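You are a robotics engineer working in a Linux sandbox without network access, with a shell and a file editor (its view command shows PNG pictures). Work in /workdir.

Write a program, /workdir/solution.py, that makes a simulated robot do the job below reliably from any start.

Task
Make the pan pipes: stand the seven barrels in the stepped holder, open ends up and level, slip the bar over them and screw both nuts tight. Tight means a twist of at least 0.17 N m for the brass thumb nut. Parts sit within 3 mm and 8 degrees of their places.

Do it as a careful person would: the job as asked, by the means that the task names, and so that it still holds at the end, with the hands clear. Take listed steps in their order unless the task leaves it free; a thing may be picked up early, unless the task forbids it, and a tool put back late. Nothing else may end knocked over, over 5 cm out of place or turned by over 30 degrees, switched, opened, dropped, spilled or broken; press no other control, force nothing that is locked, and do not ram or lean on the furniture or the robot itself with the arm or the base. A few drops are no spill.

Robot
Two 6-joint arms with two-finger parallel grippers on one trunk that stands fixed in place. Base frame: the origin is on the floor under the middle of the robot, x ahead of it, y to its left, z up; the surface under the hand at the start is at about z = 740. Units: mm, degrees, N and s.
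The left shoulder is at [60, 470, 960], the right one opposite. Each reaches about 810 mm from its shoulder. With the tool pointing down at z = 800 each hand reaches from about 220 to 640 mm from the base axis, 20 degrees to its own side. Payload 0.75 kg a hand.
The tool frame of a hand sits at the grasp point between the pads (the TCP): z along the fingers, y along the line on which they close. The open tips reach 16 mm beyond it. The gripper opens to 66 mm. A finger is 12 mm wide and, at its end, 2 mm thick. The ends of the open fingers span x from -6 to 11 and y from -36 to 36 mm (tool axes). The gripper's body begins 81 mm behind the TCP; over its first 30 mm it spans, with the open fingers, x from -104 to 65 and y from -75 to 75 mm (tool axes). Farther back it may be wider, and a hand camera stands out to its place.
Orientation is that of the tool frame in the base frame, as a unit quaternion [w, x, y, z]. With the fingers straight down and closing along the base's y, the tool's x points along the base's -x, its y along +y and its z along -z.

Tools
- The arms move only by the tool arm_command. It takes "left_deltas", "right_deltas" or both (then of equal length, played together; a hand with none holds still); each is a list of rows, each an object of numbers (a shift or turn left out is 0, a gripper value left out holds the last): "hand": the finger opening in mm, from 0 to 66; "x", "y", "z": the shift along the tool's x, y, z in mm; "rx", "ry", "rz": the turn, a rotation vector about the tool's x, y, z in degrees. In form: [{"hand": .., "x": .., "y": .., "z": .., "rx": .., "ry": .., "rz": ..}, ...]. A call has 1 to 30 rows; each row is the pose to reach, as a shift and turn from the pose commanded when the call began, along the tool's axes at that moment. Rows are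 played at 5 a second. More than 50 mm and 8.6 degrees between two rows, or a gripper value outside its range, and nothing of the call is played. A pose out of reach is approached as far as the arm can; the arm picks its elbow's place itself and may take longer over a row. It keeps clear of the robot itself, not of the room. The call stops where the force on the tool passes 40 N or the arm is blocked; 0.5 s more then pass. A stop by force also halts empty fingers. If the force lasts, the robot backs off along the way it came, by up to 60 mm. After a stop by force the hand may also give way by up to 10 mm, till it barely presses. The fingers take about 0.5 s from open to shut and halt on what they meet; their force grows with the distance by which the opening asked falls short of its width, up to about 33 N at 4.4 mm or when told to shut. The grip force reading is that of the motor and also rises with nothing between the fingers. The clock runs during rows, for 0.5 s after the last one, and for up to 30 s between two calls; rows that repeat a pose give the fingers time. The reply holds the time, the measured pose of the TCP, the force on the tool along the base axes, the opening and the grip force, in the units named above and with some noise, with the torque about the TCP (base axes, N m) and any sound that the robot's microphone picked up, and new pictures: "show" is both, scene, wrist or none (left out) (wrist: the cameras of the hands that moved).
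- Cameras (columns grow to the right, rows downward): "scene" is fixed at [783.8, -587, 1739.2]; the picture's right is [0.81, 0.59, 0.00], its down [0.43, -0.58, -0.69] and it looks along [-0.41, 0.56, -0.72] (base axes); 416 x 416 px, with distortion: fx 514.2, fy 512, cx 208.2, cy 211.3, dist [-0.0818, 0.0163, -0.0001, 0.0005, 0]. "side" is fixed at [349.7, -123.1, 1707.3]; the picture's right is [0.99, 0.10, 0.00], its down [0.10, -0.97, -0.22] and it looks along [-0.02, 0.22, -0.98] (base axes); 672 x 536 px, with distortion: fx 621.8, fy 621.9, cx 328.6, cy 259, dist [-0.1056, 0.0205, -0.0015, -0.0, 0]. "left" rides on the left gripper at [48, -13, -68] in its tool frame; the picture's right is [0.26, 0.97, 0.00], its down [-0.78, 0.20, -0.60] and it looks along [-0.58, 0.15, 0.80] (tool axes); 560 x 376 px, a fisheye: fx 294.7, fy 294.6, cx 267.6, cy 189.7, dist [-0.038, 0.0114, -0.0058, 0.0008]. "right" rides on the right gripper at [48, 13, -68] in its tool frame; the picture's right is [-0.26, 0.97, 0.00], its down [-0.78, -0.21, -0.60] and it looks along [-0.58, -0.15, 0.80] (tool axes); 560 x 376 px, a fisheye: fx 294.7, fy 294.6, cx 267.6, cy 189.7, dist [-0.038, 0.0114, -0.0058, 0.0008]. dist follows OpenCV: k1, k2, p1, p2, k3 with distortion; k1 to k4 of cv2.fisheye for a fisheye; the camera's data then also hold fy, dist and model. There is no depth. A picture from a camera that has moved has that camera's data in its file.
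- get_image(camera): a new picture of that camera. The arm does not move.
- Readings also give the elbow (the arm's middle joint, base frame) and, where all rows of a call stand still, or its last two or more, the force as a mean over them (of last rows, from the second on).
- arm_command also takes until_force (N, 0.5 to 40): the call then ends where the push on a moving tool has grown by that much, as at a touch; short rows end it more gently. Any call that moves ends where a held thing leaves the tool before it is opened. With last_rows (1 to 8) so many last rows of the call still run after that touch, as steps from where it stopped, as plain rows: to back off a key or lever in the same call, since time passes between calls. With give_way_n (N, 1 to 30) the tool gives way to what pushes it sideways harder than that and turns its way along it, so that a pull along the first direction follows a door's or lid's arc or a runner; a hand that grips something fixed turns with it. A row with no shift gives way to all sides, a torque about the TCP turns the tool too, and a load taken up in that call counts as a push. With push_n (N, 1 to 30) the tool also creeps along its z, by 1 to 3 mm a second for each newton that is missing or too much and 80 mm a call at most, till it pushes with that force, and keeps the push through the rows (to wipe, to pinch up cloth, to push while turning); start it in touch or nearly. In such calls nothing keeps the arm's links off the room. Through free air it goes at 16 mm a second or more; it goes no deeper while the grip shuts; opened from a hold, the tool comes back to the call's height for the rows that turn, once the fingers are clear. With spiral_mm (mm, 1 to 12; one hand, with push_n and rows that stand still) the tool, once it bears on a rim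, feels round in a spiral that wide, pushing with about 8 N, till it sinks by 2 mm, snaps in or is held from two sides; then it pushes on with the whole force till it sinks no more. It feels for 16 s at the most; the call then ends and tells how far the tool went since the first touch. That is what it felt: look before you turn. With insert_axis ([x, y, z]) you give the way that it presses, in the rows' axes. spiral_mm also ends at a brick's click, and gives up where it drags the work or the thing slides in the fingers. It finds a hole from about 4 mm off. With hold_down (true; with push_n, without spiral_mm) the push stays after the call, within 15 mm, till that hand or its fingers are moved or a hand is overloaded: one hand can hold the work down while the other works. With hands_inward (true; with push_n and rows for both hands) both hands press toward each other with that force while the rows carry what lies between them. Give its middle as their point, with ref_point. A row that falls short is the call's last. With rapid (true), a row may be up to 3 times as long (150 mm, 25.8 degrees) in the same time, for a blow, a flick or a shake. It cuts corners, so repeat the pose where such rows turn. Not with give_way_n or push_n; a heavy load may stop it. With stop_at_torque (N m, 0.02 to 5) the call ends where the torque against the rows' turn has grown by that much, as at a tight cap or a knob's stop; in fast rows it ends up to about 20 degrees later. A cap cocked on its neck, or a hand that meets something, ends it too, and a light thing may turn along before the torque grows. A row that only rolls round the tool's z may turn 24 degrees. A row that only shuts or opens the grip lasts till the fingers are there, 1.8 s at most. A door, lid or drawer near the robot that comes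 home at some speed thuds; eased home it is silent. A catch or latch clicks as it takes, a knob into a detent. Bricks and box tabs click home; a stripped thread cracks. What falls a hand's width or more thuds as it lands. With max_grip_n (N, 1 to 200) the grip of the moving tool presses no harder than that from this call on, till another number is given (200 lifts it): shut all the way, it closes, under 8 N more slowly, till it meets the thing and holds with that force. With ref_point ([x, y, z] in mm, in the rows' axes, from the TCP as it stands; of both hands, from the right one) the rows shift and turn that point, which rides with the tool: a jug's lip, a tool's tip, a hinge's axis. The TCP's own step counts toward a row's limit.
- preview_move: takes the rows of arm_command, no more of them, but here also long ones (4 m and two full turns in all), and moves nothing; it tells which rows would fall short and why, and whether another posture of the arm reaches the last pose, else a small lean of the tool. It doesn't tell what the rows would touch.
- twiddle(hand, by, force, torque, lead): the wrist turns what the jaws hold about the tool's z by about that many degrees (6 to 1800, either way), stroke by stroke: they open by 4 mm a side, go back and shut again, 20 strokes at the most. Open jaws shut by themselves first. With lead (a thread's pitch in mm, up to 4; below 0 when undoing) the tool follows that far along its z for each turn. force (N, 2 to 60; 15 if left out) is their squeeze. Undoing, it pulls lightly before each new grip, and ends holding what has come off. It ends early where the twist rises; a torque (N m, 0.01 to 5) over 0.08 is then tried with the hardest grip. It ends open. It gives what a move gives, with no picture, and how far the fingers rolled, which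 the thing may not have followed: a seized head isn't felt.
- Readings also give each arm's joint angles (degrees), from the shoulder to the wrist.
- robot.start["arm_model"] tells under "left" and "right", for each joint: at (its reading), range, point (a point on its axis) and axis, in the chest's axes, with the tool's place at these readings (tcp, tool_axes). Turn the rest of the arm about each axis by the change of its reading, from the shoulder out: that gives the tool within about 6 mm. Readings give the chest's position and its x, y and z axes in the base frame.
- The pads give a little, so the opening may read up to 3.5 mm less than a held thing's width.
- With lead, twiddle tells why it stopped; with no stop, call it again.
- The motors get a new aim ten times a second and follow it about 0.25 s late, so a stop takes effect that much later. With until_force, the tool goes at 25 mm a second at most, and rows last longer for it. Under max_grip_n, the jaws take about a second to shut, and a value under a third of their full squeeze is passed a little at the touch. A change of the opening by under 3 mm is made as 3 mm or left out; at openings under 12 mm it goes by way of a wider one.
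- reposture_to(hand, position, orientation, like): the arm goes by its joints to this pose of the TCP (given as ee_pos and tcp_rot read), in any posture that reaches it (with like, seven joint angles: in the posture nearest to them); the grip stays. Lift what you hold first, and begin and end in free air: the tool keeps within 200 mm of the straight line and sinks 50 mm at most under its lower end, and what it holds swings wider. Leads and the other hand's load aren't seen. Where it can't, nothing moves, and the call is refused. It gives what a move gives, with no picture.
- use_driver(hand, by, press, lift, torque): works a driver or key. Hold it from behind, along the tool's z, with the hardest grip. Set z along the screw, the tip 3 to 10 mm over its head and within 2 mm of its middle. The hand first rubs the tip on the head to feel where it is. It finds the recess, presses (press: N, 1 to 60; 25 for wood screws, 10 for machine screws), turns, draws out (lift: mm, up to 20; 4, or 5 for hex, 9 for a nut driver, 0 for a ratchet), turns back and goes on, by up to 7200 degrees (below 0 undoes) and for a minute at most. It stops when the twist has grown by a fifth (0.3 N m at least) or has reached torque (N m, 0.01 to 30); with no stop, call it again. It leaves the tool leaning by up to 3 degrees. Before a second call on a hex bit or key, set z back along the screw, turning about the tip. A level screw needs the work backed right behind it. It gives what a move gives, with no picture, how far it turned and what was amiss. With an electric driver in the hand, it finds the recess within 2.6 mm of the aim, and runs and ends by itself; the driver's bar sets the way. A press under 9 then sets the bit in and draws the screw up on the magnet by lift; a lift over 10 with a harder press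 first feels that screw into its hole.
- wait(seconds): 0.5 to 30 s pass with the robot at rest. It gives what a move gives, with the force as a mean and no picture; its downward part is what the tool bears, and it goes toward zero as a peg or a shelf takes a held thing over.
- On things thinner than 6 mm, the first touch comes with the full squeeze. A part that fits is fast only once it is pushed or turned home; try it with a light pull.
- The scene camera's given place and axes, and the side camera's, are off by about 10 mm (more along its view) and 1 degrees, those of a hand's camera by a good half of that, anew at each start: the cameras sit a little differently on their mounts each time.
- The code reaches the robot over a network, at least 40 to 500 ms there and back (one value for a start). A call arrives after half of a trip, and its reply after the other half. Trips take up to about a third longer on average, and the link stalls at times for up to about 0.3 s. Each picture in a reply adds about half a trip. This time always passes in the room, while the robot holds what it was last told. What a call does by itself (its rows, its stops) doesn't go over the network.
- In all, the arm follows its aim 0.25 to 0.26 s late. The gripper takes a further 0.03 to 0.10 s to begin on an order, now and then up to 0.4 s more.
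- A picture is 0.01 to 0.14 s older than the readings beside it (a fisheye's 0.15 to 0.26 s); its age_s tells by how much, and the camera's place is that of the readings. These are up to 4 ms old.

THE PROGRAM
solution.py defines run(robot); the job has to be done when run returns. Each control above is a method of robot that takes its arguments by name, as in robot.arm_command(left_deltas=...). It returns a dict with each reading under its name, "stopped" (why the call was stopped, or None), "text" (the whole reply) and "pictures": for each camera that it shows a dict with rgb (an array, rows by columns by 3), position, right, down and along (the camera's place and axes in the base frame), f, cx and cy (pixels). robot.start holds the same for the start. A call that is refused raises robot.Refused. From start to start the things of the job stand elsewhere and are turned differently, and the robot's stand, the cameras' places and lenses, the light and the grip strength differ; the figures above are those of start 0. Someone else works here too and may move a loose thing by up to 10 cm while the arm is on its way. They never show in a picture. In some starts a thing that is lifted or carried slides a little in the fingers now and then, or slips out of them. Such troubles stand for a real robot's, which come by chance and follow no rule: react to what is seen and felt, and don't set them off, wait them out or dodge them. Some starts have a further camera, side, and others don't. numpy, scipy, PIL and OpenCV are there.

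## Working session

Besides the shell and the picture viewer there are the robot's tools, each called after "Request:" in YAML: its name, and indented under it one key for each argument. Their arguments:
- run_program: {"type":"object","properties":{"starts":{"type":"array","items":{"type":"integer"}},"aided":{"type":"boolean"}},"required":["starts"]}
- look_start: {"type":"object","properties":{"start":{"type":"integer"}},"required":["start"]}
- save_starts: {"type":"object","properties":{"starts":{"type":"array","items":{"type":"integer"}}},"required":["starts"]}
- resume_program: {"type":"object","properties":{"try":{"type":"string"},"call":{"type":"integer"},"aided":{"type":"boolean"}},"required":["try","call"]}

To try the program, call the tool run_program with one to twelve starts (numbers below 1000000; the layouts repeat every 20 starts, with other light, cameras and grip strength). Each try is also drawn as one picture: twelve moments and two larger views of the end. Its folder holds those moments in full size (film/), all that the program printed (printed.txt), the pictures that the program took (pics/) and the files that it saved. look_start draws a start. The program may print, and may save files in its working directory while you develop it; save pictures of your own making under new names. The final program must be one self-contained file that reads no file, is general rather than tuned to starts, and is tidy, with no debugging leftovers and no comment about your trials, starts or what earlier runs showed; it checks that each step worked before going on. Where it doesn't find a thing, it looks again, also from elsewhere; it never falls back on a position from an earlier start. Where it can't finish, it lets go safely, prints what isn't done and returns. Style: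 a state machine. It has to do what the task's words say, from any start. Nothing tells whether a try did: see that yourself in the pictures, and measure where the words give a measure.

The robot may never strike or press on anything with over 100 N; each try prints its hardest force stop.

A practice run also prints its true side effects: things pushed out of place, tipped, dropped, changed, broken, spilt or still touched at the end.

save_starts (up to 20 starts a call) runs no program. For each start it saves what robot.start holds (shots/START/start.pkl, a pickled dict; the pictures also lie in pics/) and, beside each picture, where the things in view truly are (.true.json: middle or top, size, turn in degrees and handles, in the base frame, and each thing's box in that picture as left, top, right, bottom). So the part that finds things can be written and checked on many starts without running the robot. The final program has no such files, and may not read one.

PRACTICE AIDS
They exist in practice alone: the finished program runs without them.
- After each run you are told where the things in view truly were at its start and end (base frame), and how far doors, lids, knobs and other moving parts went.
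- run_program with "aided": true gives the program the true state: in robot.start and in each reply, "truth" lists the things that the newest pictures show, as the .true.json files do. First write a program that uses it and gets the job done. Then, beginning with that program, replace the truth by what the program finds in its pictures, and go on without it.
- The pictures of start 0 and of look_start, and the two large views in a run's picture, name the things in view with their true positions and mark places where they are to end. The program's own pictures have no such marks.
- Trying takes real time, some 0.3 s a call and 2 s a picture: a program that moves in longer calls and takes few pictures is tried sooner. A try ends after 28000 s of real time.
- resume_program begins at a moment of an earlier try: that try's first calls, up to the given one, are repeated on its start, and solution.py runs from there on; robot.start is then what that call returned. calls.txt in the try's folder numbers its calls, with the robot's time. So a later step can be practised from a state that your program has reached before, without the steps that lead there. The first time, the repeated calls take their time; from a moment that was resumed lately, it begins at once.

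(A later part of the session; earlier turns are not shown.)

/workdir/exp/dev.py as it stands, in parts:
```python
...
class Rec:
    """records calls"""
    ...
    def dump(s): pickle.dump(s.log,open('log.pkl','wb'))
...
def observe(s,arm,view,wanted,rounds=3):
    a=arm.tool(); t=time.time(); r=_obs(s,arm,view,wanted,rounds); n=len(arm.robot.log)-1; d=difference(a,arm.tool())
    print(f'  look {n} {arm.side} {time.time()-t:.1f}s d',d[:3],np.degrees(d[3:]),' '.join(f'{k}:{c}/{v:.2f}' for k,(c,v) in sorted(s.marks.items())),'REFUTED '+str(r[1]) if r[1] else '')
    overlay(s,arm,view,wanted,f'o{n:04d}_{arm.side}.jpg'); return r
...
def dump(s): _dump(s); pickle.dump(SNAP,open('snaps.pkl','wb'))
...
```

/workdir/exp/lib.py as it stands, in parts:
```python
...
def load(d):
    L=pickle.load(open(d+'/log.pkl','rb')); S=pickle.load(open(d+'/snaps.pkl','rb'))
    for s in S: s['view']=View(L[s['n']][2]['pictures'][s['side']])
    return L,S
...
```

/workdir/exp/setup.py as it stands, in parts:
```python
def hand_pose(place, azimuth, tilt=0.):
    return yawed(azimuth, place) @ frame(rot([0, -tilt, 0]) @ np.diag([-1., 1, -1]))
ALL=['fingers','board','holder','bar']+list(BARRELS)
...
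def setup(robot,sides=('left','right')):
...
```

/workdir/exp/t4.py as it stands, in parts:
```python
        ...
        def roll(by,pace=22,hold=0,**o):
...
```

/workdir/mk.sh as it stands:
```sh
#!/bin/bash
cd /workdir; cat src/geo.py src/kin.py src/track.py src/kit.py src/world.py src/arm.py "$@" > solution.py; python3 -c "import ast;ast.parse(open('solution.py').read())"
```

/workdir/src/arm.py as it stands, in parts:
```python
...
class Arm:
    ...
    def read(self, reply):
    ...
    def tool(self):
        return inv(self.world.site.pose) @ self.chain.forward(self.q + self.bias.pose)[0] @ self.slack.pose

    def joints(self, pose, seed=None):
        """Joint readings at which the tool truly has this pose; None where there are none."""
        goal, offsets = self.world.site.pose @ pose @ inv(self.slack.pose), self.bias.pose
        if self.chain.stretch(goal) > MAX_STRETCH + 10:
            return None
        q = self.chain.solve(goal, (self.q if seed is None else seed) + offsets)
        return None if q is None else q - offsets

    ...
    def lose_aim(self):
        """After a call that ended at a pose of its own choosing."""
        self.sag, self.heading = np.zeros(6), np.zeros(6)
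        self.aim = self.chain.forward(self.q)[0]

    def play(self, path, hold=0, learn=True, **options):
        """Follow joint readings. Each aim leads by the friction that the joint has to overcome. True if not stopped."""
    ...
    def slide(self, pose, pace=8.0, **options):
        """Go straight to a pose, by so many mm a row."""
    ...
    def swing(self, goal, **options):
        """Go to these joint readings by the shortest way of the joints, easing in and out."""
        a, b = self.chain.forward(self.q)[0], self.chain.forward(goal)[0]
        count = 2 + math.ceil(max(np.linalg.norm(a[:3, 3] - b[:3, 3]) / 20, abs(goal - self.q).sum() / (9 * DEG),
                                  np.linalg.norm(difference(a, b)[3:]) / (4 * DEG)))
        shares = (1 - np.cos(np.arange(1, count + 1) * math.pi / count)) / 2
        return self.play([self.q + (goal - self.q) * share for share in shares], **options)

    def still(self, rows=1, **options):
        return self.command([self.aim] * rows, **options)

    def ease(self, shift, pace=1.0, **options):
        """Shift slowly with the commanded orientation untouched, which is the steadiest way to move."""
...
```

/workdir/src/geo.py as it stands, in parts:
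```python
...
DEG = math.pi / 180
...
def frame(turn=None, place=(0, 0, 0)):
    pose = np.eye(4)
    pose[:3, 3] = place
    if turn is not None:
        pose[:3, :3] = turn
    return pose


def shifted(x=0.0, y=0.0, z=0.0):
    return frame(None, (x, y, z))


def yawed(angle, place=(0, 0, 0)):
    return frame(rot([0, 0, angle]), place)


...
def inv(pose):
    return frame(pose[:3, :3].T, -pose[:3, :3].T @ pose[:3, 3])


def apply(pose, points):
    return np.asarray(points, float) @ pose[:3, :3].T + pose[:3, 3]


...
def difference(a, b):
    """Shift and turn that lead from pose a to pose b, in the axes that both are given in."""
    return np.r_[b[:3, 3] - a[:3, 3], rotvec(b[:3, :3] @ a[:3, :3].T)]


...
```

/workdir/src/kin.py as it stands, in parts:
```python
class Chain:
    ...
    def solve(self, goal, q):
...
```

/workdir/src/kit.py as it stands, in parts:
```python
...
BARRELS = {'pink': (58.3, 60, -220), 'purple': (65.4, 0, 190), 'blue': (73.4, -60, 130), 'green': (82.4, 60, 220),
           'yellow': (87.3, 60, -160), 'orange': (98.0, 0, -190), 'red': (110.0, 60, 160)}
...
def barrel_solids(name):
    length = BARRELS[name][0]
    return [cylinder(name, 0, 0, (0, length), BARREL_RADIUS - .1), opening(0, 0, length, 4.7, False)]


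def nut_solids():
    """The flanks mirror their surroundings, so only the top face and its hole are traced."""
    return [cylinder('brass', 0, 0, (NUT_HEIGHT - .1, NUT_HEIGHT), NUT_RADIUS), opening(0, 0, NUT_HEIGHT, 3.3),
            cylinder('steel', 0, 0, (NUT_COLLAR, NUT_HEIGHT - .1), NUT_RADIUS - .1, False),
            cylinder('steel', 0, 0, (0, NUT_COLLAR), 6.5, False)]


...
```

```bash
cd /workdir && cut -c1-230 runs/015_start5/printed.txt | head -42 | tail -41
```

```text
   roll 179 j6 -159.6 lag -0.68 [0.1, -0.17, 0.1] [0.5, -0.3, 2.6] 23.6 30.7 [ 46.41  87.39 133.14] z[ -3.03   0.8  -57.21] 111.4 None []
   roll -318 j6 159.9 lag 0.11 [-0.02, 0.09, -0.06] [5.1, -4.2, -1.9] 35.7 0.0 [ 46.18  88.48 134.31] z[  0.29  -0.08 -57.3 ] 117.7 None []
  look 4 left 0.1s d [-0.31  0.28 -0.47] [ 0.11 -0.03 -0.07] bar:109/0.86 board:335/0.94 fingers:117/0.90 holder:78/0.85 nut:95/0.99 purple:33/0.91 
  nut [ 44.83  87.27 116.3 ] z[ 0.18  0.08 57.3 ] [(array([ 45.,  88., 122.]), 0, 166.0)] [(array([45.,  0., 66.]), 0, -90.0)]
  e [-1.04 -1.49  0.86]
   roll 320 j6 -158.9 lag -0.84 [0.19, 0.18, 0.09] [2.1, -1.7, 0.4] 23.8 30.8 [ 43.74  87.34 134.73] z[  0.2    0.07 -57.3 ] 124.4 None []
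   roll -319 j6 159.3 lag 0.32 [0.06, 0.01, -0.05] [2.0, -2.3, -1.6] 35.9 0.1 [ 43.5   86.61 135.46] z[  0.25  -0.05 -57.3 ] 129.6 None []
  look 9 left 0.1s d [-0.3   0.55  0.22] [ 0.1   0.02 -0.13] bar:102/0.84 board:340/0.94 fingers:119/0.83 holder:83/0.75 nut:99/0.99 purple:34/0.88 
  nut [ 45.41  86.99 115.9 ] z[ 0.21  0.08 57.3 ] [(array([ 45.,  88., 122.]), 0, -153.0)] [(array([45.,  0., 66.]), 0, -90.0)]
  e [ 2.22 -0.16 -1.38]
   roll 320 j6 -160.2 lag -0.85 [0.01, 0.22, 0.11] [-1.5, 0.3, 0.0] 23.1 30.7 [ 44.9   87.78 136.51] z[  0.15  -0.27 -57.3 ] 137.1 None []
   roll -321 j6 159.5 lag 0.15 [0.01, 0.09, -0.08] [-0.7, 0.0, 0.5] 36.2 0.1 [ 47.23  87.54 138.2 ] z[  0.62  -0.26 -57.3 ] 142.4 None []
  look 14 left 0.1s d [ 0.11 -0.46 -0.23] [ 0.   -0.02  0.09] bar:112/0.84 board:335/0.95 fingers:121/0.93 holder:89/0.80 nut:95/0.99 purple:34/0.91 
  nut [ 45.85  87.04 115.13] z[ 0.23  0.07 57.3 ] [(array([ 45.,  88., 121.]), 0, -113.0)] [(array([45.,  0., 66.]), 0, -90.0)]
  e [-1.5  -0.04 -4.44]
   roll 320 j6 -158.6 lag -1.08 [0.12, -0.06, 0.07] [-0.4, 0.6, 0.1] 21.9 31.2 [ 46.24  86.86 135.15] z[  0.83  -0.4  -57.29] 150.5 None []
   roll -319 j6 158.9 lag 0.78 [0.02, 0.03, -0.07] [0.0, 0.2, 0.8] 36.0 0.0 [ 44.94  86.11 135.5 ] z[  0.67  -0.4  -57.29] 155.7 None []
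  look 19 left 0.1s d [ 0.21 -0.15 -0.13] [-0.02 -0.07  0.08] bar:111/0.82 board:323/0.93 fingers:117/0.92 holder:93/0.70 nut:95/0.98 purple:32/0.91 
  nut [ 45.67  87.21 114.4 ] z[ 0.27  0.07 57.3 ] [(array([ 45.,  88., 120.]), 0, -65.0)] [(array([45.,  0., 66.]), 0, -90.0)]
  e [ 0.52  1.26 -2.56]
   roll 320 j6 -160.2 lag -0.80 [-0.18, -0.11, 0.05] [-1.0, 0.8, -0.7] 23.1 31.2 [ 47.51  87.21 133.82] z[  0.92  -0.82 -57.29] 163.2 None []
   roll -321 j6 159.3 lag 0.31 [0.01, -0.02, -0.07] [0.5, -0.4, -0.5] 36.2 0.0 [ 48.56  87.74 133.71] z[  1.2   -0.66 -57.28] 168.2 None []
  look 24 left 0.1s d [-0.19  0.11  0.1 ] [-0.01  0.07 -0.01] bar:105/0.88 board:331/0.94 fingers:121/0.94 holder:98/0.91 nut:93/0.98 purple:35/0.89 
  nut [ 46.    87.21 113.72] z[ 0.29  0.05 57.3 ] [(array([ 45.,  88., 119.]), 0, -25.0)] [(array([45.,  0., 66.]), 0, -90.0)]
  e [-2.37 -0.63 -1.7 ]
   roll 320 j6 -158.9 lag -0.64 [-0.01, 0.01, 0.05] [1.5, -0.7, 0.7] 23.3 31.3 [ 45.11  87.03 131.93] z[  0.99  -0.6  -57.29] 176.0 None []
   roll -319 j6 159.4 lag 0.38 [-0.02, 0.1, -0.09] [-2.6, 2.6, 1.0] 36.4 0.1 [ 44.54  87.06 131.65] z[  0.89  -0.43 -57.29] 181.3 None []
  look 29 left 0.1s d [-0.1   0.04  0.13] [-0.04 -0.    0.11] bar:110/0.85 board:341/0.94 fingers:119/0.90 holder:97/0.87 nut:98/0.97 purple:33/0.88 
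  nut [ 45.58  86.47 112.72] z[ 0.31  0.04 57.3 ] [(array([ 45.,  88., 118.]), 0, 12.0)] [(array([45.,  0., 66.]), 0, -90.0)]
  e [ 1.14 -0.62 -0.67]
   roll 320 j6 -159.6 lag -0.88 [-0.09, 0.16, 0.11] [1.0, -0.5, 2.5] 24.0 31.0 [ 45.75  87.25 131.69] z[  0.65  -0.52 -57.29] 188.0 None []
   roll -320 j6 159.6 lag 0.33 [0.0, -0.08, -0.08] [0.2, 0.5, -1.3] 35.9 0.1 [ 46.59  86.76 131.38] z[  1.01  -0.64 -57.29] 193.2 None []
  look 34 left 0.1s d [ 0.   -0.16 -0.1 ] [ 0.03 -0.09 -0.12] bar:105/0.88 board:328/0.93 fingers:119/0.93 holder:100/0.88 nut:97/0.97 purple:37/0.92 
  nut [ 45.76  86.5  111.76] z[ 0.33  0.03 57.3 ] [(array([ 45.,  88., 117.]), 0, 53.0)] [(array([45.,  0., 66.]), 0, -90.0)]
  e [-0.84 -0.1  -1.13]
   !stopped 37 stopped in row 6 (left hand): the torque grew by the amount asked; the commanded pose is now the measured one
   roll 320 j6 45.6 lag 154.80 [0.09, 0.09, -0.31] [-2.9, 0.9, 4.4] 16.8 31.3 [ 37.21  87.51 130.4 ] z[ -0.51   0.42 -57.3 ] 198.9 stopped in row 6 (left hand): the torque grew by the amount asked; the commanded pose is now the me
   roll 2 j6 44.7 lag -1.09 [-0.05, -0.09, 0.04] [-3.7, 2.7, 2.6] 16.7 31.5 [ 36.89  87.55 130.39] z[ -0.59   0.46 -57.3 ] 200.1 None []
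   roll 2 j6 42.8 lag -1.26 [-0.09, -0.11, -0.03] [-3.9, 2.2, 3.2] 16.0 30.8 [ 36.59  87.82 130.55] z[ -0.69   0.5  -57.29] 201.3 None []
   roll 2 j6 41.1 lag -1.50 [0.04, 0.06, 0.17] [-4.8, 2.2, 6.7] 15.8 30.7 [ 36.32  88.04 130.49] z[ -0.73   0.54 -57.29] 202.5 None []
   roll 2 j6 39.5 lag -1.89 [-0.04, 0.05, 0.39] [-3.0, 1.6, 6.1] 15.6 31.0 [ 36.32  88.13 130.54] z[ -0.7    0.54 -57.29] 203.8 None []
```

```bash
cd /workdir && grep -n "" runs/015_start5/calls.txt | sed -n '76,82p'; cat > exp/t5.py <<'E'
def fresh(b,robot):
    w,a=pickle.loads(b)
    for n,p in w.parts.items():
        p.solids=barrel_solids(n) if n in BARRELS else nut_solids() if 'nut' in n else globals()[n+'_solids']()
    a.robot=robot; a.read(robot.start)
    return w,a
def truth(r,name,b):
    return [(np.array(t['centre'])-b,t['tilt'],t['yaw']) for t in r.get('truth',[]) if name in t['name']]
def run(robot):
    robot=Rec(robot)
    try:
        w,a=fresh(pickle.load(open('/workdir/runs/015_start5/snaps.pkl','rb'))[-1]['after'],robot); nut=w.parts['nut']; AL=ALL+['nut']; b=np.array([348,45,740])
        C=shifted(45,88,110.3); T=a.tool(); az=math.atan2(-T[1,0],-T[0,0])
        def G(phi): return C@hand_pose([0,0,15.4+2],az-phi*DEG)@shifted(-3.5,0,0)
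        a.slide(G(0),1); a.ease(G(0)[:3,3]-a.tool()[:3,3]); print(difference(G(0),a.tool()))
        a.still(4,hand=0); phi=0
        def turn(by,pace,**o):
            nonlocal phi
            path=[a.q]; n=math.ceil(abs(by)/pace)
            for k in range(1,n+1): path.append(a.joints(G(phi+by*k/n),path[-1]))
            ok=a.play(path[1:],learn=False,**o); phi+=by; r=a.reply
            T=a.tool(); real=(az-math.atan2(-T[1,0],-T[0,0]))/DEG%360
            print(f'  phi {phi:.1f} real {real:.1f} lag {(a.chain.solve(a.aim,a.q)[5]-a.q[5])/DEG:.2f}',r['left_moment'],r['left_force'],a.width,apply(T,[3.5,0,0]),truth(r,'nut',b)[:1],r['text'].split('chest axes')[1][66:].replace('\n',' ')[:150])
            if not ok: phi=real
            return ok
        turn(40,4,hold=2,show='wrist',stop_at_torque=.15) and turn(100,4,hold=2,show='wrist',stop_at_torque=.15)
        for k in range(8): turn(1,1,hold=3,show='wrist')
        for k in range(8): turn(4,1,hold=3,show='wrist')
        a.still(3,hand=36,show='wrist'); print(truth(a.reply,'nut',b)[:1]); a.lose_aim()
        a.slide(shifted(z=50)@a.tool(),5)
    finally: robot.dump()
E
./mk.sh exp/dev.py exp/setup.py exp/t5.py
```

```text
76:76 188.0 s arm_command
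77:77 189.4 s arm_command
78:78 193.2 s arm_command
79:79 195.1 s arm_command
80:80 196.7 s arm_command
81:81 198.9 s arm_command
82:82 200.1 s arm_command
```

Request:
resume_program:
  try: "015_start5"
  call: 78
  aided: true

```text
start 5: the program ran to its end; ended at 240 s after 23 calls; force stops 0; side effects: none; picture: runs/016_start5/film.png
truly, at the start (base frame, mm): red felt pen barrel middle [408.0, 205.0, 806.0], turned -90.0 degrees; orange felt pen barrel middle [348.0, -145.0, 800.0], turned -90.0 degrees; yellow felt pen barrel middle [408.0, -115.0, 794.0], turned -90.0 degrees; green felt pen barrel middle [408.0, 265.0, 792.0], turned -90.0 degrees; blue felt pen barrel middle [288.0, 175.0, 788.0], turned -90.0 degrees; purple felt pen barrel middle [348.0, 235.0, 784.0], turned -90.0 degrees; pink felt pen barrel middle [408.0, -175.0, 780.0], turned -90.0 degrees; slotted brown bar middle [298.0, 25.0, 763.0], turned -90.0 degrees; brass thumb nut middle [291.0, 245.0, 758.0], turned -12.0 degrees; brass thumb nut middle [308.0, -203.0, 758.0], turned 36.0 degrees; stepped pipe holder middle [393.0, 45.0, 806.0], turned -90.0 degrees; pan pipes kit board middle [348.0, 45.0, 758.0], turned -90.0 degrees
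truly, at the end (base frame, mm): red felt pen barrel middle [408.0, 205.0, 806.0], turned -90.0 degrees; orange felt pen barrel middle [348.0, -145.0, 800.0], turned -90.0 degrees; yellow felt pen barrel middle [408.0, -115.0, 794.0], turned -90.0 degrees; green felt pen barrel middle [408.0, 265.0, 792.0], turned -90.0 degrees; blue felt pen barrel middle [288.0, 175.0, 788.0], turned -90.0 degrees; purple felt pen barrel middle [348.0, 235.0, 784.0], turned -90.0 degrees; pink felt pen barrel middle [408.0, -175.0, 780.0], turned -90.0 degrees; slotted brown bar middle [393.0, 44.0, 846.0], turned -90.0 degrees; brass thumb nut middle [393.0, 133.0, 857.0], turned -40.0 degrees; brass thumb nut middle [308.0, -203.0, 758.0], turned 36.0 degrees; stepped pipe holder middle [393.0, 45.0, 806.0], turned -90.0 degrees; pan pipes kit board middle [348.0, 45.0, 758.0], turned -90.0 degrees
ured one
  phi 140.0 real 85.7 lag 0.00 [0.03, 0.16, -0.14] [1.0, -1.2, 1.0] 23.3 [ 46.81  89.02 127.17] [(array([ 45.,  88., 117.]), 0, -29.0)] ow 13 (left hand): the torque grew by the amount asked; the commanded pose is now the measured one
  phi 86.7 real 85.9 lag -0.96 [0.16, -0.08, 0.16] [6.3, -6.2, -1.2] 23.3 [ 46.34  89.18 127.53] [(array([ 45.,  88., 117.]), 0, -29.0)] 
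  phi 87.7 real 87.0 lag -0.79 [0.06, -0.14, 0.21] [0.7, -0.7, -3.0] 23.3 [ 46.    89.08 127.5 ] [(array([ 45.,  88., 117.]), 0, -30.0)] 
  phi 88.7 real 87.7 lag -1.26 [0.02, -0.04, 0.25] [-4.7, 4.5, -0.4] 23.3 [ 45.81  88.83 128.71] [(array([ 44.,  88., 118.]), 1, -30.0)] 
  phi 89.7 real 88.7 lag -1.33 [-0.09, -0.01, 0.21] [-4.3, 4.5, 2.1] 23.3 [ 46.59  88.76 127.36] [(array([ 45.,  88., 117.]), 0, -31.0)] 
  phi 90.7 real 89.8 lag -1.11 [0.08, -0.16, 0.2] [2.7, -1.5, -2.7] 23.3 [ 46.61  88.84 127.38] [(array([ 45.,  88., 117.]), 0, -31.0)] 
  phi 91.7 real 90.8 lag -1.18 [0.03, -0.16, 0.23] [3.8, -3.8, -2.6] 23.3 [ 46.15  88.9  127.35] [(array([ 45.,  88., 117.]), 0, -32.0)] 
  phi 92.7 real 91.7 lag -1.12 [-0.05, -0.19, 0.25] [-0.3, 0.5, -3.5] 23.5 [ 45.03  88.95 127.7 ] [(array([ 44.,  88., 117.]), 1, -33.0)] 
  phi 93.7 real 92.6 lag -1.34 [-0.03, -0.04, 0.32] [-4.2, 5.0, 0.2] 23.5 [ 45.29  88.68 129.04] [(array([ 44.,  88., 118.]), 1, -33.0)] 
  phi 97.7 real 96.9 lag -1.03 [0.04, -0.1, 0.31] [-3.0, 3.5, 3.7] 23.5 [ 46.73  88.55 127.33] [(array([ 45.,  88., 117.]), 0, -36.0)] 
  phi 101.7 real 100.5 lag -1.39 [0.04, 0.06, 0.34] [1.3, -0.1, 2.3] 23.5 [ 45.98  88.65 127.31] [(array([ 45.,  88., 117.]), 0, -38.0)] 
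  phi 105.7 real 104.6 lag -1.21 [-0.13, -0.12, 0.28] [-3.4, 2.4, -0.8] 23.6 [ 45.51  88.58 127.48] [(array([ 44.,  88., 117.]), 1, -39.0)] 
  phi 109.7 real 108.6 lag -1.24 [-0.01, 0.05, 0.29] [-2.8, 2.6, 0.6] 23.8 [ 45.66  88.51 127.58] [(array([ 44.,  88., 117.]), 1, -39.0)] 
  phi 113.7 real 112.6 lag -1.24 [-0.06, 0.02, 0.26] [-2.4, 2.9, 1.4] 23.8 [ 45.63  88.51 127.39] [(array([ 44.,  88., 117.]), 1, -40.0)] 
  phi 117.7 real 117.2 lag -0.71 [-0.14, -0.09, 0.23] [-4.2, 3.7, 0.1] 23.6 [ 45.82  88.36 127.51] [(array([ 44.,  88., 117.]), 1, -40.0)] 
  phi 121.7 real 120.8 lag -1.31 [-0.17, -0.04, 0.16] [-0.6, 0.5, 0.7] 23.5 [ 44.94  88.32 127.76] [(array([ 43.,  88., 117.]), 1, -40.0)] 
  phi 125.7 real 124.8 lag -1.30 [-0.11, -0.04, 0.25] [0.2, 0.1, 0.1] 23.3 [ 45.27  88.28 127.58] [(array([ 44.,  88., 117.]), 1, -40.0)] 
[(array([ 45.,  88., 117.]), 0, -40.0)]
```

```bash
cd /workdir && python3 - <<'E'
s=open('exp/t5.py').read()
a=s.index("        turn(40,4"); b=s.index("        a.still(3,hand=36")
s=s[:a]+'''        turn(20,4,hold=2); turn(20,4,hold=2); turn(10,1,hold=2,show='wrist')
        for thr in (.05,.08,.11,.14,.17,.2,.23,.26,.3):
            print('thr',thr); turn(-1.5,1,hold=1); turn(29,1,show='wrist',stop_at_torque=thr)
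        for k in range(3): turn(60,8,show='wrist')
'''+s[b:]
open('exp/t5.py','w').write(s)
E
./mk.sh exp/dev.py exp/setup.py exp/t5.py
```

```text
(no output)
```

Request:
resume_program:
  try: "015_start5"
  call: 78
  aided: true

```text
start 5: the program ran to its end; ended at 261 s after 29 calls; force stops 0; side effects: none; picture: runs/017_start5/film.png
truly, at the start (base frame, mm): red felt pen barrel middle [408.0, 205.0, 806.0], turned -90.0 degrees; orange felt pen barrel middle [348.0, -145.0, 800.0], turned -90.0 degrees; yellow felt pen barrel middle [408.0, -115.0, 794.0], turned -90.0 degrees; green felt pen barrel middle [408.0, 265.0, 792.0], turned -90.0 degrees; blue felt pen barrel middle [288.0, 175.0, 788.0], turned -90.0 degrees; purple felt pen barrel middle [348.0, 235.0, 784.0], turned -90.0 degrees; pink felt pen barrel middle [408.0, -175.0, 780.0], turned -90.0 degrees; slotted brown bar middle [298.0, 25.0, 763.0], turned -90.0 degrees; brass thumb nut middle [291.0, 245.0, 758.0], turned -12.0 degrees; brass thumb nut middle [308.0, -203.0, 758.0], turned 36.0 degrees; stepped pipe holder middle [393.0, 45.0, 806.0], turned -90.0 degrees; pan pipes kit board middle [348.0, 45.0, 758.0], turned -90.0 degrees
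truly, at the end (base frame, mm): red felt pen barrel middle [408.0, 205.0, 806.0], turned -90.0 degrees; orange felt pen barrel middle [348.0, -145.0, 800.0], turned -90.0 degrees; yellow felt pen barrel middle [408.0, -115.0, 794.0], turned -90.0 degrees; green felt pen barrel middle [408.0, 265.0, 792.0], turned -90.0 degrees; blue felt pen barrel middle [288.0, 175.0, 788.0], turned -90.0 degrees; purple felt pen barrel middle [348.0, 235.0, 784.0], turned -90.0 degrees; pink felt pen barrel middle [408.0, -175.0, 780.0], turned -90.0 degrees; slotted brown bar middle [393.0, 44.0, 846.0], turned -90.0 degrees; brass thumb nut middle [393.0, 133.0, 857.0], turned -40.0 degrees; brass thumb nut middle [308.0, -203.0, 758.0], turned 36.0 degrees; stepped pipe holder middle [393.0, 45.0, 806.0], turned -90.0 degrees; pan pipes kit board middle [348.0, 45.0, 758.0], turned -90.0 degrees
easured one
thr 0.2
  phi 80.5 real 80.7 lag 0.51 [-0.1, -0.06, -0.17] [5.9, -5.1, -1.4] 23.3 [ 45.2   88.49 127.15] [(array([ 45.,  88., 117.]), 0, -24.0)] 
   !stopped 18 stopped in row 8 (left hand): the torque grew by the amount asked; the commanded pose is now the measured one
  phi 109.5 real 86.0 lag 0.00 [-0.03, 0.15, -0.13] [0.9, -0.9, -0.1] 23.3 [ 44.27  88.8  128.21] [(array([ 44.,  88., 118.]), 1, -28.0)] ow 8 (left hand): the torque grew by the amount asked; the commanded pose is now the measured one
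thr 0.23
  phi 84.5 real 84.4 lag 0.26 [0.01, 0.06, -0.17] [-4.7, 5.8, 3.1] 23.3 [ 45.15  88.83 127.49] [(array([ 44.,  88., 117.]), 0, -28.0)] 
   !stopped 20 stopped in row 8 (left hand): the torque grew by the amount asked; the commanded pose is now the measured one
  phi 113.5 real 90.0 lag 0.00 [-0.07, 0.1, -0.01] [0.6, -0.8, 1.8] 23.3 [ 46.13  88.5  127.2 ] [(array([ 45.,  88., 117.]), 0, -32.0)] ed in row 8 (left hand): the torque grew by the amount asked; the commanded pose is now the measured one
thr 0.26
  phi 88.5 real 88.4 lag 0.29 [-0.01, 0.09, -0.21] [5.7, -3.3, -0.6] 23.3 [ 45.21  88.4  127.14] [(array([ 45.,  88., 117.]), 0, -31.0)] 
   !stopped 22 stopped in row 7 (left hand): the torque grew by the amount asked; the commanded pose is now the measured one
  phi 117.5 real 92.9 lag 0.00 [0.0, 0.14, -0.12] [1.1, -1.2, 0.6] 23.5 [ 45.01  88.21 127.37] [(array([ 44.,  88., 117.]), 1, -33.0)] ow 7 (left hand): the torque grew by the amount asked; the commanded pose is now the measured one
thr 0.3
  phi 91.4 real 91.1 lag 0.10 [-0.11, -0.05, -0.17] [-1.2, 3.2, -0.5] 23.3 [ 45.09  88.3  127.37] [(array([ 45.,  88., 117.]), 0, -33.0)] 
   !stopped 24 stopped in row 4 (left hand): the torque grew by the amount asked; the commanded pose is now the measured one
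  phi 120.4 real 93.4 lag 0.00 [0.02, 0.16, -0.13] [1.4, -1.5, -0.2] 23.5 [ 44.93  88.17 127.66] [(array([ 44.,  87., 118.]), 1, -34.0)] ow 4 (left hand): the torque grew by the amount asked; the commanded pose is now the measured one
  phi 153.4 real 152.8 lag -1.11 [-0.06, -0.09, 0.25] [-3.9, 4.2, 0.4] 23.5 [ 45.19  88.07 126.96] [(array([ 45.,  88., 117.]), 0, -39.0)] 
  phi 213.4 real 212.8 lag -1.07 [0.02, 0.09, 0.22] [6.2, -5.0, -0.3] 23.5 [ 45.35  88.46 127.05] [(array([ 45.,  88., 117.]), 0, -40.0)] 
  phi 273.4 real 272.5 lag -1.21 [0.04, 0.06, 0.17] [5.6, -5.4, -1.1] 23.5 [ 45.28  88.08 126.71] [(array([ 45.,  88., 117.]), 0, -40.0)] 
[(array([ 45.,  88., 117.]), 0, -40.0)]
```

```bash
cd /workdir && grep -v '!stopped' runs/017_start5/printed.txt | cut -c1-150 | head -22; python3 - <<'E'
import pickle
L=pickle.load(open('/workdir/runs/017_start5/log.pkl','rb'))
print(L[-3][2]['text'])
import glob
for f in sorted(glob.glob('/workdir/runs/*/log.pkl')):
    try: L=pickle.load(open(f,'rb'))
    except Exception as e: continue
    print(f,[max(l[2].get(s+'_grip_force',0) for l in L) for s in('left','right')])
E
```

```text
[-2.43  0.68 -0.35  0.    0.01 -0.01]
  phi 20.0 real 20.0 lag -0.28 [0.05, 0.2, 0.07] [-6.6, 5.2, 0.4] 23.5 [ 45.12  89.1  127.59] [(array([ 46.,  87., 117.]), 0, 33.0)] ]
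  phi 40.0 real 40.1 lag -0.06 [-0.06, 0.03, 0.06] [-6.7, 6.3, 0.0] 23.5 [ 46.27  89.11 127.45] [(array([ 46.,  87., 117.]), 1, 13.0)] 
  phi 50.0 real 50.2 lag -0.08 [0.05, 0.06, 0.04] [-3.6, 3.4, -0.1] 23.5 [ 45.87  88.98 127.86] [(array([ 46.,  87., 118.]), 0, 3.0)] 
thr 0.05
  phi 48.5 real 48.2 lag 0.18 [-0.11, 0.06, -0.05] [-5.9, 5.5, -0.8] 23.5 [ 46.05  88.85 127.94] [(array([ 46.,  87., 118.]), 0, 5.0)] 
  phi 77.5 real 71.0 lag 0.00 [-0.07, 0.12, -0.16] [1.1, -1.1, 0.1] 23.5 [ 46.85  88.79 127.65] [(array([ 46.,  87., 117.]), 1, -17.0)] ow 24 (left ha
thr 0.08
  phi 69.5 real 68.9 lag -0.16 [0.05, -0.13, -0.16] [5.8, -3.9, -1.0] 23.5 [ 46.72  88.91 127.53] [(array([ 46.,  87., 117.]), 1, -15.0)] 
  phi 98.5 real 74.4 lag 0.00 [0.02, 0.13, -0.08] [1.5, -1.4, 0.6] 23.3 [ 45.51  88.93 127.3 ] [(array([ 45.,  87., 117.]), 0, -20.0)] ow 6 (left hand
thr 0.11
  phi 72.9 real 73.0 lag 0.66 [-0.19, -0.13, -0.09] [-2.6, 4.6, -0.1] 23.3 [ 45.26  88.98 127.35] [(array([ 45.,  88., 117.]), 0, -19.0)] 
  phi 101.9 real 74.5 lag 0.00 [0.0, 0.19, -0.17] [0.9, -1.3, 1.7] 23.3 [ 45.53  88.89 127.19] [(array([ 45.,  87., 117.]), 0, -20.0)] ow 4 (left hand
thr 0.14
  phi 73.0 real 72.5 lag -0.05 [0.03, 0.1, -0.16] [5.2, -4.5, -1.4] 23.3 [ 45.3   88.94 127.07] [(array([ 45.,  87., 117.]), 0, -18.0)] 
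  phi 102.0 real 74.7 lag 0.00 [-0.01, 0.22, -0.2] [2.2, -1.3, -0.3] 23.3 [ 45.72  88.82 127.38] [(array([ 45.,  87., 117.]), 0, -20.0)] ow 4 (left ha
thr 0.17
  phi 73.2 real 73.0 lag 0.20 [0.11, 0.08, -0.17] [0.2, 0.5, -0.1] 23.3 [ 45.08  88.86 127.37] [(array([ 45.,  87., 117.]), 0, -18.0)] 
  phi 102.2 real 82.0 lag 0.00 [0.05, 0.17, -0.1] [1.6, -1.4, 1.5] 23.3 [ 46.02  88.61 127.31] [(array([ 45.,  88., 117.]), 0, -26.0)] ow 11 (left han
thr 0.2
  phi 80.5 real 80.7 lag 0.51 [-0.1, -0.06, -0.17] [5.9, -5.1, -1.4] 23.3 [ 45.2   88.49 127.15] [(array([ 45.,  88., 117.]), 0, -24.0)] 
  phi 109.5 real 86.0 lag 0.00 [-0.03, 0.15, -0.13] [0.9, -0.9, -0.1] 23.3 [ 44.27  88.8  128.21] [(array([ 44.,  88., 118.]), 1, -28.0)] ow 8 (left h
time_s: 256.9
left_ee_pos: [391.7, 138.6, 868.8]
left_tcp_rot: [-0.006, 0.978, 0.205, -0.023]
left_force: [5.6, -5.4, -1.1]
left_moment: [0.04, 0.06, 0.17]
left_grip_width: 23.5
left_grip_force: 30.9
left_joint angles: [44.2, 30.0, 0.0, 83.9, 1.8, 68.1, -112.9]
left_elbow: [204.0, 329.0, 1190.1]
right_ee_pos: [230.8, -291.5, 1041.7]
right_tcp_rot: [0.007, -0.15, 0.989, 0.006]
right_force: [0.4, 0.2, -0.7]
right_moment: [0.01, 0.02, 0.02]
right_grip_width: 66.0
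right_grip_force: 0.1
right_joint angles: [46.2, -21.8, 0.0, 115.5, 0.1, 85.3, 28.9]
right_elbow: [20.9, -511.1, 1261.1]
left joints allow a turn about the tool's z of: [60.0, -290.0]
chest position: [0.1, 0.2, 960.1]
chest axes: [[1.0, 0.0, 0.0], [0.0, 1.0, 0.0], [0.0, 0.0, 1.0]]
/workdir/runs/002_start0/log.pkl [25.6, 0.2]
/workdir/runs/003_start5/log.pkl [24.3, 24.4]
/workdir/runs/003_start6/log.pkl [18.4, 18.6]
/workdir/runs/003_start7/log.pkl [25.7, 26.1]
/workdir/runs/004_start5/log.pkl [0.2, 0.2]
/workdir/runs/005_start1/log.pkl [0.2, 0.3]
/workdir/runs/005_start10/log.pkl [0.3, 0.2]
/workdir/runs/005_start2/log.pkl [0.2, 0.3]
/workdir/runs/005_start8/log.pkl [0.3, 0.2]
/workdir/runs/006_start1/log.pkl [0.2, 0.2]
/workdir/runs/007_start1/log.pkl [0.2, 0.2]
/workdir/runs/008_start3/log.pkl [25.8, 0.2]
/workdir/runs/009_start3/log.pkl [0.2, 0.2]
/workdir/runs/010_start3/log.pkl [0.2, 0.2]
/workdir/runs/011_start5/log.pkl [0.1, 0.1]
/workdir/runs/012_start5/log.pkl [32.0, 0.2]
/workdir/runs/013_start5/log.pkl [31.5, 0.2]
/workdir/runs/014_start5/log.pkl [31.7, 0.2]
/workdir/runs/015_start5/log.pkl [31.7, 0.2]
/workdir/runs/016_start5/log.pkl [31.6, 0.2]
/workdir/runs/017_start5/log.pkl [31.7, 0.2]
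```

```bash
cd /workdir && cat > exp/t6.py <<'E'
def truth(r,name,b):
    return [(np.array(t['centre'])-b,t['tilt'],t['yaw']) for t in r.get('truth',[]) if name in t['name']]
def run(robot):
    robot=Rec(robot)
    try:
        tr=robot.start['truth']
        b=np.array([t for t in tr if 'board' in t['name']][0]['centre'],float); b[2]=740
        c,tilt,_=max(truth(robot.start,'nut',b),key=lambda n:n[1]); side='left' if c[1]>0 else 'right'; print(c,tilt)
        w,arms=setup(robot,(side,)); a=arms[side]; sg=1 if c[1]>0 else -1
        for up,az,t,back in [(220,0,0,80),(150,0,0,40),(150,-1,0,30),(150,1,0,30),(100,0,0,20),(100,-1.5,0,20),(100,1.5,0,20),(60,0,0,0),(60,-1.5,0,0),(60,1.5,0,0)]:
            if tilt==180 and up<150: up+=50
            q=a.joints(hand_pose(c+[0,0,up],-sg*.5+az,t)@shifted(back,0,0))
            if q is None or abs(q[5])>3: continue
            a.swing(q,hold=2,show='wrist',hand=50); w.observe(a,a.view,ALL,4)
        a.slide(shifted(z=100)@a.tool(),15)
        if tilt==90:
            for k in (0,1):
                T=inv(w.site.pose)@frame(np.array([[1,0,0],[0,0,1],[0,-1,0.]]),(350,-20,1230))@yawed(-k*math.pi/2)
                q=a.joints(T,np.radians([10,0,130,60,60,0])*[1,1,1,1,1,1]); print(q,np.degrees(a.q))
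                w_,x,y,z=np.roll(Rotation.from_matrix((w.site.pose@T)[:3,:3]).as_quat(),1)
                r=robot.reposture_to(hand=side,position=list((w.site.pose@T)[:3,3]),orientation=[w_,x,y,z]); a.read(r); a.lose_aim()
                a.still(3,hand=36,show='both'); robot.get_image(camera='side')
    finally: robot.dump()
E
./mk.sh exp/dev.py exp/setup.py exp/t6.py
```

```text
(no output)
```

Request:
run_program:
  starts: [0,11,17]
  aided: true

```text
start 0: the program ran to its end; ended at 98 s after 25 calls; force stops 0; side effects: none; picture: runs/018_start0/film.png
truly, at the start (base frame, mm): red felt pen barrel middle [458.0, 255.0, 806.0], turned -90.0 degrees; orange felt pen barrel middle [398.0, -95.0, 800.0], turned -90.0 degrees; yellow felt pen barrel middle [458.0, -65.0, 794.0], turned -90.0 degrees; green felt pen barrel middle [458.0, 315.0, 792.0], turned -90.0 degrees; blue felt pen barrel middle [338.0, 225.0, 788.0], turned -90.0 degrees; purple felt pen barrel middle [398.0, 285.0, 784.0], turned -90.0 degrees; pink felt pen barrel middle [458.0, -125.0, 780.0], turned -90.0 degrees; slotted brown bar middle [348.0, 75.0, 763.0], turned -90.0 degrees; brass thumb nut middle [492.0, 296.0, 758.0], turned 108.0 degrees; brass thumb nut middle [305.0, -178.0, 753.0], turned 2.0 degrees; stepped pipe holder middle [443.0, 95.0, 806.0], turned -90.0 degrees; pan pipes kit board middle [398.0, 95.0, 758.0], turned -90.0 degrees
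truly, at the end (base frame, mm): red felt pen barrel middle [458.0, 255.0, 806.0], turned -90.0 degrees; orange felt pen barrel middle [398.0, -95.0, 800.0], turned -90.0 degrees; yellow felt pen barrel middle [458.0, -65.0, 794.0], turned -90.0 degrees; green felt pen barrel middle [458.0, 315.0, 792.0], turned -90.0 degrees; blue felt pen barrel middle [338.0, 225.0, 788.0], turned -90.0 degrees; purple felt pen barrel middle [398.0, 285.0, 784.0], turned -90.0 degrees; pink felt pen barrel middle [458.0, -125.0, 780.0], turned -90.0 degrees; slotted brown bar middle [348.0, 75.0, 763.0], turned -90.0 degrees; brass thumb nut middle [492.0, 296.0, 758.0], turned 108.0 degrees; brass thumb nut middle [305.0, -178.0, 753.0], turned 2.0 degrees; stepped pipe holder middle [443.0, 95.0, 806.0], turned -90.0 degrees
[ -93. -273.   13.] 90
  look 0 left 0.0s d [0. 0. 0.] [0. 0. 0.] fingers:110/0.98 
({'fingers'}, set())
  look 0 right 0.0s d [0. 0. 0.] [0. 0. 0.] fingers:104/0.99 
({'fingers'}, set())
  look 3 right 0.2s d [4.63 4.69 0.62] [-0.25  1.43 -0.97] bar:152/0.93 blue:22/0.91 board:392/0.92 fingers:100/0.94 holder:50/0.96 orange:39/0.95 pink:20/0.75 yellow:4/1.00 
  look 4 right 0.2s d [-0.82 -0.97 -0.14] [-0.05  0.12  0.06] bar:116/0.97 board:309/0.96 fingers:94/0.87 holder:50/0.80 orange:56/0.89 pink:28/0.86 red:15/0.80 yellow:38/0.92 
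  look 5 right 0.1s d [ 0.25 -0.21 -0.2 ] [ 0.06 -0.11  0.  ] bar:10/1.00 board:247/0.85 fingers:107/0.95 holder:154/0.97 orange:53/0.87 yellow:45/0.89 
right off [-0.29 -0.05  0.15  0.88 -0.69  1.73] mount [ 55.7    7.2  -79.81] site [397.64  95.49 738.03] z[-0.06  0.02 57.3 ]
  look 6 right 0.1s d [ 1.32 -1.24  0.05] [-0.11 -0.09 -0.01] board:146/0.70 fingers:107/0.96 holder:10/0.70 orange:29/0.90 pink:18/0.89 yellow:20/0.85 
  look 7 right 0.1s d [-0.29 -0.31 -0.54] [-0.01  0.02  0.04] board:181/0.73 fingers:104/1.00 holder:11/0.73 orange:33/0.88 pink:23/0.87 yellow:20/0.80 
  look 8 right 0.1s d [ 1.17 -0.07 -0.26] [-0.02 -0.05  0.03] bar:32/0.97 board:86/0.87 fingers:106/0.99 holder:1/1.00 
  look 10 right 0.1s d [ 0.32 -0.66 -0.4 ] [0.12 0.06 0.05] bar:103/0.85 blue:14/0.93 board:371/0.90 fingers:110/0.93 holder:26/0.77 purple:9/1.00 
  look 11 right 0.1s d [ 0.17 -0.07 -0.14] [-0.13  0.05  0.03] board:183/0.86 fingers:108/1.00 orange:42/0.90 pink:26/0.88 yellow:17/0.65 
  look 12 right 0.1s d [ 0.36 -0.25 -0.2 ] [-0.04 -0.02 -0.  ] board:102/0.91 fingers:107/1.00 orange:32/1.00 
  look 14 right 0.1s d [-0.35 -0.22  0.44] [-0.02 -0.02  0.1 ] bar:6/1.00 board:308/0.92 fingers:109/0.92 pink:31/0.87 
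  look 15 right 0.1s d [-0.08 -0.13 -0.23] [ 0.03 -0.07 -0.06] board:193/0.86 fingers:110/0.92 orange:38/1.00 pink:31/0.90 
  look 16 right 0.1s d [ 0.37 -0.46 -0.04] [ 0.02 -0.   -0.  ] board:84/0.88 fingers:107/1.00 orange:2/1.00 
  look 18 right 0.1s d [-0.22 -0.09  0.4 ] [-0.    0.04 -0.01] board:264/0.93 fingers:109/0.99 pink:22/0.86 
[0.72 0.09 1.56 1.62 0.87 3.  ] [ 50.08  10.51 105.41  -1.21  64.89 -66.91]
[0.72 0.09 1.56 1.63 0.87 1.43] [ 41.16   6.19  90.88 -86.52 -49.11  -6.11]

start 11: the program ran to its end; ended at 100 s after 19 calls; force stops 0; side effects: none; picture: runs/018_start11/film.png
truly, at the start (base frame, mm): red felt pen barrel middle [458.0, 255.0, 806.0], turned -90.0 degrees; orange felt pen barrel middle [398.0, -95.0, 800.0], turned -90.0 degrees; yellow felt pen barrel middle [458.0, -65.0, 794.0], turned -90.0 degrees; green felt pen barrel middle [458.0, 315.0, 792.0], turned -90.0 degrees; blue felt pen barrel middle [338.0, 225.0, 788.0], turned -90.0 degrees; purple felt pen barrel middle [398.0, 285.0, 784.0], turned -90.0 degrees; pink felt pen barrel middle [458.0, -125.0, 780.0], turned -90.0 degrees; slotted brown bar middle [348.0, 75.0, 763.0], turned -90.0 degrees; brass thumb nut middle [297.0, 251.0, 758.0], turned -24.0 degrees; brass thumb nut middle [453.0, -175.0, 751.0], turned 18.0 degrees; stepped pipe holder middle [443.0, 95.0, 806.0], turned -90.0 degrees; pan pipes kit board middle [398.0, 95.0, 758.0], turned -90.0 degrees
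truly, at the end (base frame, mm): red felt pen barrel middle [458.0, 255.0, 806.0], turned -90.0 degrees; orange felt pen barrel middle [398.0, -95.0, 800.0], turned -90.0 degrees; yellow felt pen barrel middle [458.0, -65.0, 794.0], turned -90.0 degrees; green felt pen barrel middle [458.0, 315.0, 792.0], turned -90.0 degrees; blue felt pen barrel middle [338.0, 225.0, 788.0], turned -90.0 degrees; purple felt pen barrel middle [398.0, 285.0, 784.0], turned -90.0 degrees; pink felt pen barrel middle [458.0, -125.0, 780.0], turned -90.0 degrees; slotted brown bar middle [348.0, 75.0, 763.0], turned -90.0 degrees; brass thumb nut middle [297.0, 251.0, 758.0], turned -24.0 degrees; brass thumb nut middle [453.0, -175.0, 751.0], turned 18.0 degrees; stepped pipe holder middle [443.0, 95.0, 806.0], turned -90.0 degrees; pan pipes kit board middle [398.0, 95.0, 758.0], turned -90.0 degrees; orange t-shirt middle [694.0, -394.0, 776.0], its own corners (two of the hem, then the upper outer ends) [[698.0, -473.0, 745.0], [690.0, -401.0, 745.0], [792.0, -345.0, 745.0], [617.0, -449.0, 745.0]], the middle of its top edge [717.0, -310.0, 749.0], 20% lying open; white washing tub middle [703.0, -397.0, 780.0], turned 0.0 degrees
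[  55. -270.   11.] 47
  look 0 left 0.0s d [0. 0. 0.] [0. 0. 0.] fingers:113/1.00 
({'fingers'}, set())
  look 0 right 0.0s d [0. 0. 0.] [0. 0. 0.] fingers:116/0.97 
({'fingers'}, set())
  look 3 right 0.2s d [ 5.86 -6.02  0.09] [ 1.66  1.75 -1.26] bar:125/0.97 board:314/0.90 fingers:112/0.89 holder:25/0.96 orange:38/0.89 pink:15/0.67 yellow:2/1.00 
  look 4 right 0.2s d [-2.19 -0.18 -0.3 ] [-0.25 -0.53 -0.03] bar:87/0.95 board:254/0.97 fingers:86/0.99 holder:35/0.80 orange:58/0.88 pink:28/0.89 yellow:45/0.89 
  look 5 right 0.1s d [ 0.06 -0.87 -0.27] [-0.02 -0.02  0.02] board:213/0.88 fingers:119/0.87 holder:113/0.95 orange:53/0.81 pink:10/0.90 yellow:44/0.86 
right off [-0.53 -0.    0.02  0.43  0.03 -3.09] mount [ 42.59  14.77 -72.78] site [400.31  93.1  739.05] z[-0.07  0.04 57.3 ]
  look 6 right 0.1s d [0.97 1.16 0.04] [ 0.05 -0.01 -0.06] bar:24/0.88 board:170/0.79 fingers:112/1.00 orange:6/1.00 pink:7/1.00 
  look 7 right 0.1s d [-0.34 -0.69  0.06] [-0.11 -0.05 -0.01] bar:33/0.94 board:120/0.88 fingers:120/0.98 orange:20/1.00 pink:6/1.00 
  look 8 right 0.1s d [-0.03 -0.17  0.12] [-0.08 -0.08  0.11] board:143/0.96 fingers:123/1.00 pink:41/0.85 yellow:52/0.90 
  look 10 right 0.1s d [-0.66 -0.32 -0.27] [ 0.04 -0.02 -0.03] board:317/0.85 fingers:122/1.00 holder:49/0.76 pink:35/0.94 purple:12/0.92 yellow:36/0.83 
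  look 11 right 0.1s d [ 0.44 -0.56 -0.15] [-0.01  0.    0.01] bar:7/1.00 board:116/0.85 fingers:120/0.98 orange:12/1.00 pink:4/0.75 
  look 12 right 0.1s d [ 0.01 -0.14  0.51] [ 0.   -0.11  0.04] board:150/0.89 fingers:123/1.00 pink:52/1.00 
  look 14 right 0.2s d [-0.09 -0.26 -0.8 ] [0.02 0.04 0.06] bar:83/0.55 blue:2/1.00 board:278/0.91 fingers:120/1.00 holder:42/0.88 orange:53/0.83 pink:35/0.77 yellow:53/0.85 
  look 15 right 0.1s d [0.1  0.19 0.19] [-0.03 -0.05 -0.03] board:124/0.92 fingers:118/0.90 orange:24/1.00 
  look 16 right 0.1s d [0.08 0.01 0.66] [ 0.03 -0.04  0.  ] board:112/0.93 fingers:123/1.00 pink:18/1.00 
  look 18 right 0.1s d [ 0.04  0.37 -0.73] [-0.03  0.04  0.08] bar:70/0.77 board:219/0.89 fingers:124/0.98 holder:3/0.00 orange:44/1.00 pink:54/0.93 yellow:32/0.94

start 17: the program ran to its end; ended at 92 s after 19 calls; force stops 0; side effects: none; picture: runs/018_start17/film.png
truly, at the start (base frame, mm): red felt pen barrel middle [408.0, 205.0, 806.0], turned -90.0 degrees; orange felt pen barrel middle [348.0, -145.0, 800.0], turned -90.0 degrees; yellow felt pen barrel middle [408.0, -115.0, 794.0], turned -90.0 degrees; green felt pen barrel middle [408.0, 265.0, 792.0], turned -90.0 degrees; blue felt pen barrel middle [288.0, 175.0, 788.0], turned -90.0 degrees; purple felt pen barrel middle [348.0, 235.0, 784.0], turned -90.0 degrees; pink felt pen barrel middle [408.0, -175.0, 780.0], turned -90.0 degrees; slotted brown bar middle [298.0, 25.0, 763.0], turned -90.0 degrees; brass thumb nut middle [494.0, 188.0, 747.0], turned -76.0 degrees; brass thumb nut middle [372.0, -185.0, 758.0], turned -100.0 degrees; stepped pipe holder middle [393.0, 45.0, 806.0], turned -90.0 degrees; pan pipes kit board middle [348.0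, 45.0, 758.0], turned -90.0 degrees
truly, at the end (base frame, mm): red felt pen barrel middle [408.0, 205.0, 806.0], turned -90.0 degrees; orange felt pen barrel middle [348.0, -145.0, 800.0], turned -90.0 degrees; yellow felt pen barrel middle [408.0, -115.0, 794.0], turned -90.0 degrees; green felt pen barrel middle [408.0, 265.0, 792.0], turned -90.0 degrees; blue felt pen barrel middle [288.0, 175.0, 788.0], turned -90.0 degrees; purple felt pen barrel middle [348.0, 235.0, 784.0], turned -90.0 degrees; pink felt pen barrel middle [408.0, -175.0, 780.0], turned -90.0 degrees; slotted brown bar middle [298.0, 25.0, 763.0], turned -90.0 degrees; brass thumb nut middle [494.0, 188.0, 747.0], turned -76.0 degrees; brass thumb nut middle [372.0, -185.0, 758.0], turned -100.0 degrees; stepped pipe holder middle [393.0, 45.0, 806.0], turned -90.0 degrees; pan pipes kit board middle [348.0, 45.0, 758.0], turned -90.0 degrees
[146. 143.   7.] 180
  look 0 left 0.1s d [0. 0. 0.] [0. 0. 0.] fingers:131/1.00 
({'fingers'}, set())
  look 0 right 0.1s d [0. 0. 0.] [0. 0. 0.] fingers:119/0.99 
({'fingers'}, set())
  look 3 left 0.2s d [1.32 7.56 5.16] [-0.99 -0.1  -1.63] bar:131/0.78 blue:33/0.88 board:392/0.93 fingers:123/0.94 holder:20/0.80 purple:28/0.82 red:45/0.98 
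  look 4 left 0.2s d [-0.82 -1.92 -0.49] [ 0.13 -0.03 -0.11] bar:82/0.68 blue:44/0.82 board:332/0.92 fingers:97/0.98 green:43/0.98 holder:67/0.84 purple:39/0.82 red:56/0.96 
  look 5 left 0.1s d [-0.6   0.55  0.25] [ 0.03 -0.05 -0.04] board:250/0.92 fingers:113/0.96 green:32/0.94 holder:164/0.96 purple:33/0.79 red:41/0.98 
left off [-0.47 -0.26 -0.59  4.16  1.83  0.25] mount [ 44.95 -18.39 -64.75] site [339.55  36.69 742.63] z[-0.14 -0.13 57.3 ]
  look 6 left 0.3s d [-0.14 -0.72 -0.43] [0.04 0.12 0.15] board:210/0.93 fingers:130/1.00 green:42/0.79 holder:270/0.91 red:61/0.79 REFUTED {'bar'}
  look 7 left 0.1s d [-0.06 -0.03  0.16] [ 0.02  0.05 -0.06] board:134/0.72 fingers:130/1.00 holder:164/0.99 red:7/0.57 
  look 8 left 0.1s d [-0.06  0.27  0.04] [-0.11 -0.03 -0.02] blue:4/1.00 board:154/0.60 fingers:125/0.94 purple:3/0.00 red:58/0.90 
  look 10 left 0.1s d [0.02 0.02 0.45] [-0.03 -0.12  0.02] board:196/0.81 fingers:128/1.00 green:50/0.92 purple:37/0.65 red:73/0.82 
  look 11 left 0.1s d [ 0.1  -0.21 -0.59] [ 0.06  0.08 -0.04] board:118/0.50 fingers:130/1.00 holder:56/0.96 
  look 12 left 0.2s d [ 0.2   0.36 -0.18] [0.08 0.09 0.12] bar:4/0.50 board:293/0.76 fingers:128/0.86 green:56/0.71 holder:153/0.90 orange:2/1.00 pink:2/1.00 purple:14/1.00 red:24/1.00 yellow:12/0.83 
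  look 14 left 0.1s d [0.27 0.07 0.72] [ 0.03 -0.08 -0.05] board:222/0.87 fingers:127/0.94 green:6/1.00 holder:31/0.74 purple:34/0.76 red:67/0.93 
  look 15 left 0.1s d [-0.07  0.   -0.4 ] [ 0.05 -0.02 -0.08] board:82/0.63 fingers:130/1.00 holder:16/1.00 
  look 16 left 0.2s d [ 0.11  0.02 -0.07] [0.09 0.08 0.15] board:257/0.75 fingers:129/0.95 holder:115/0.84 purple:14/1.00 red:20/1.00 yellow:6/0.67 
  look 18 left 0.1s d [ 0.31 -0.17  0.21] [ 0.04 -0.01 -0.08] board:160/0.88 fingers:128/0.98 green:10/1.00 purple:10/0.60 red:66/1.00
```

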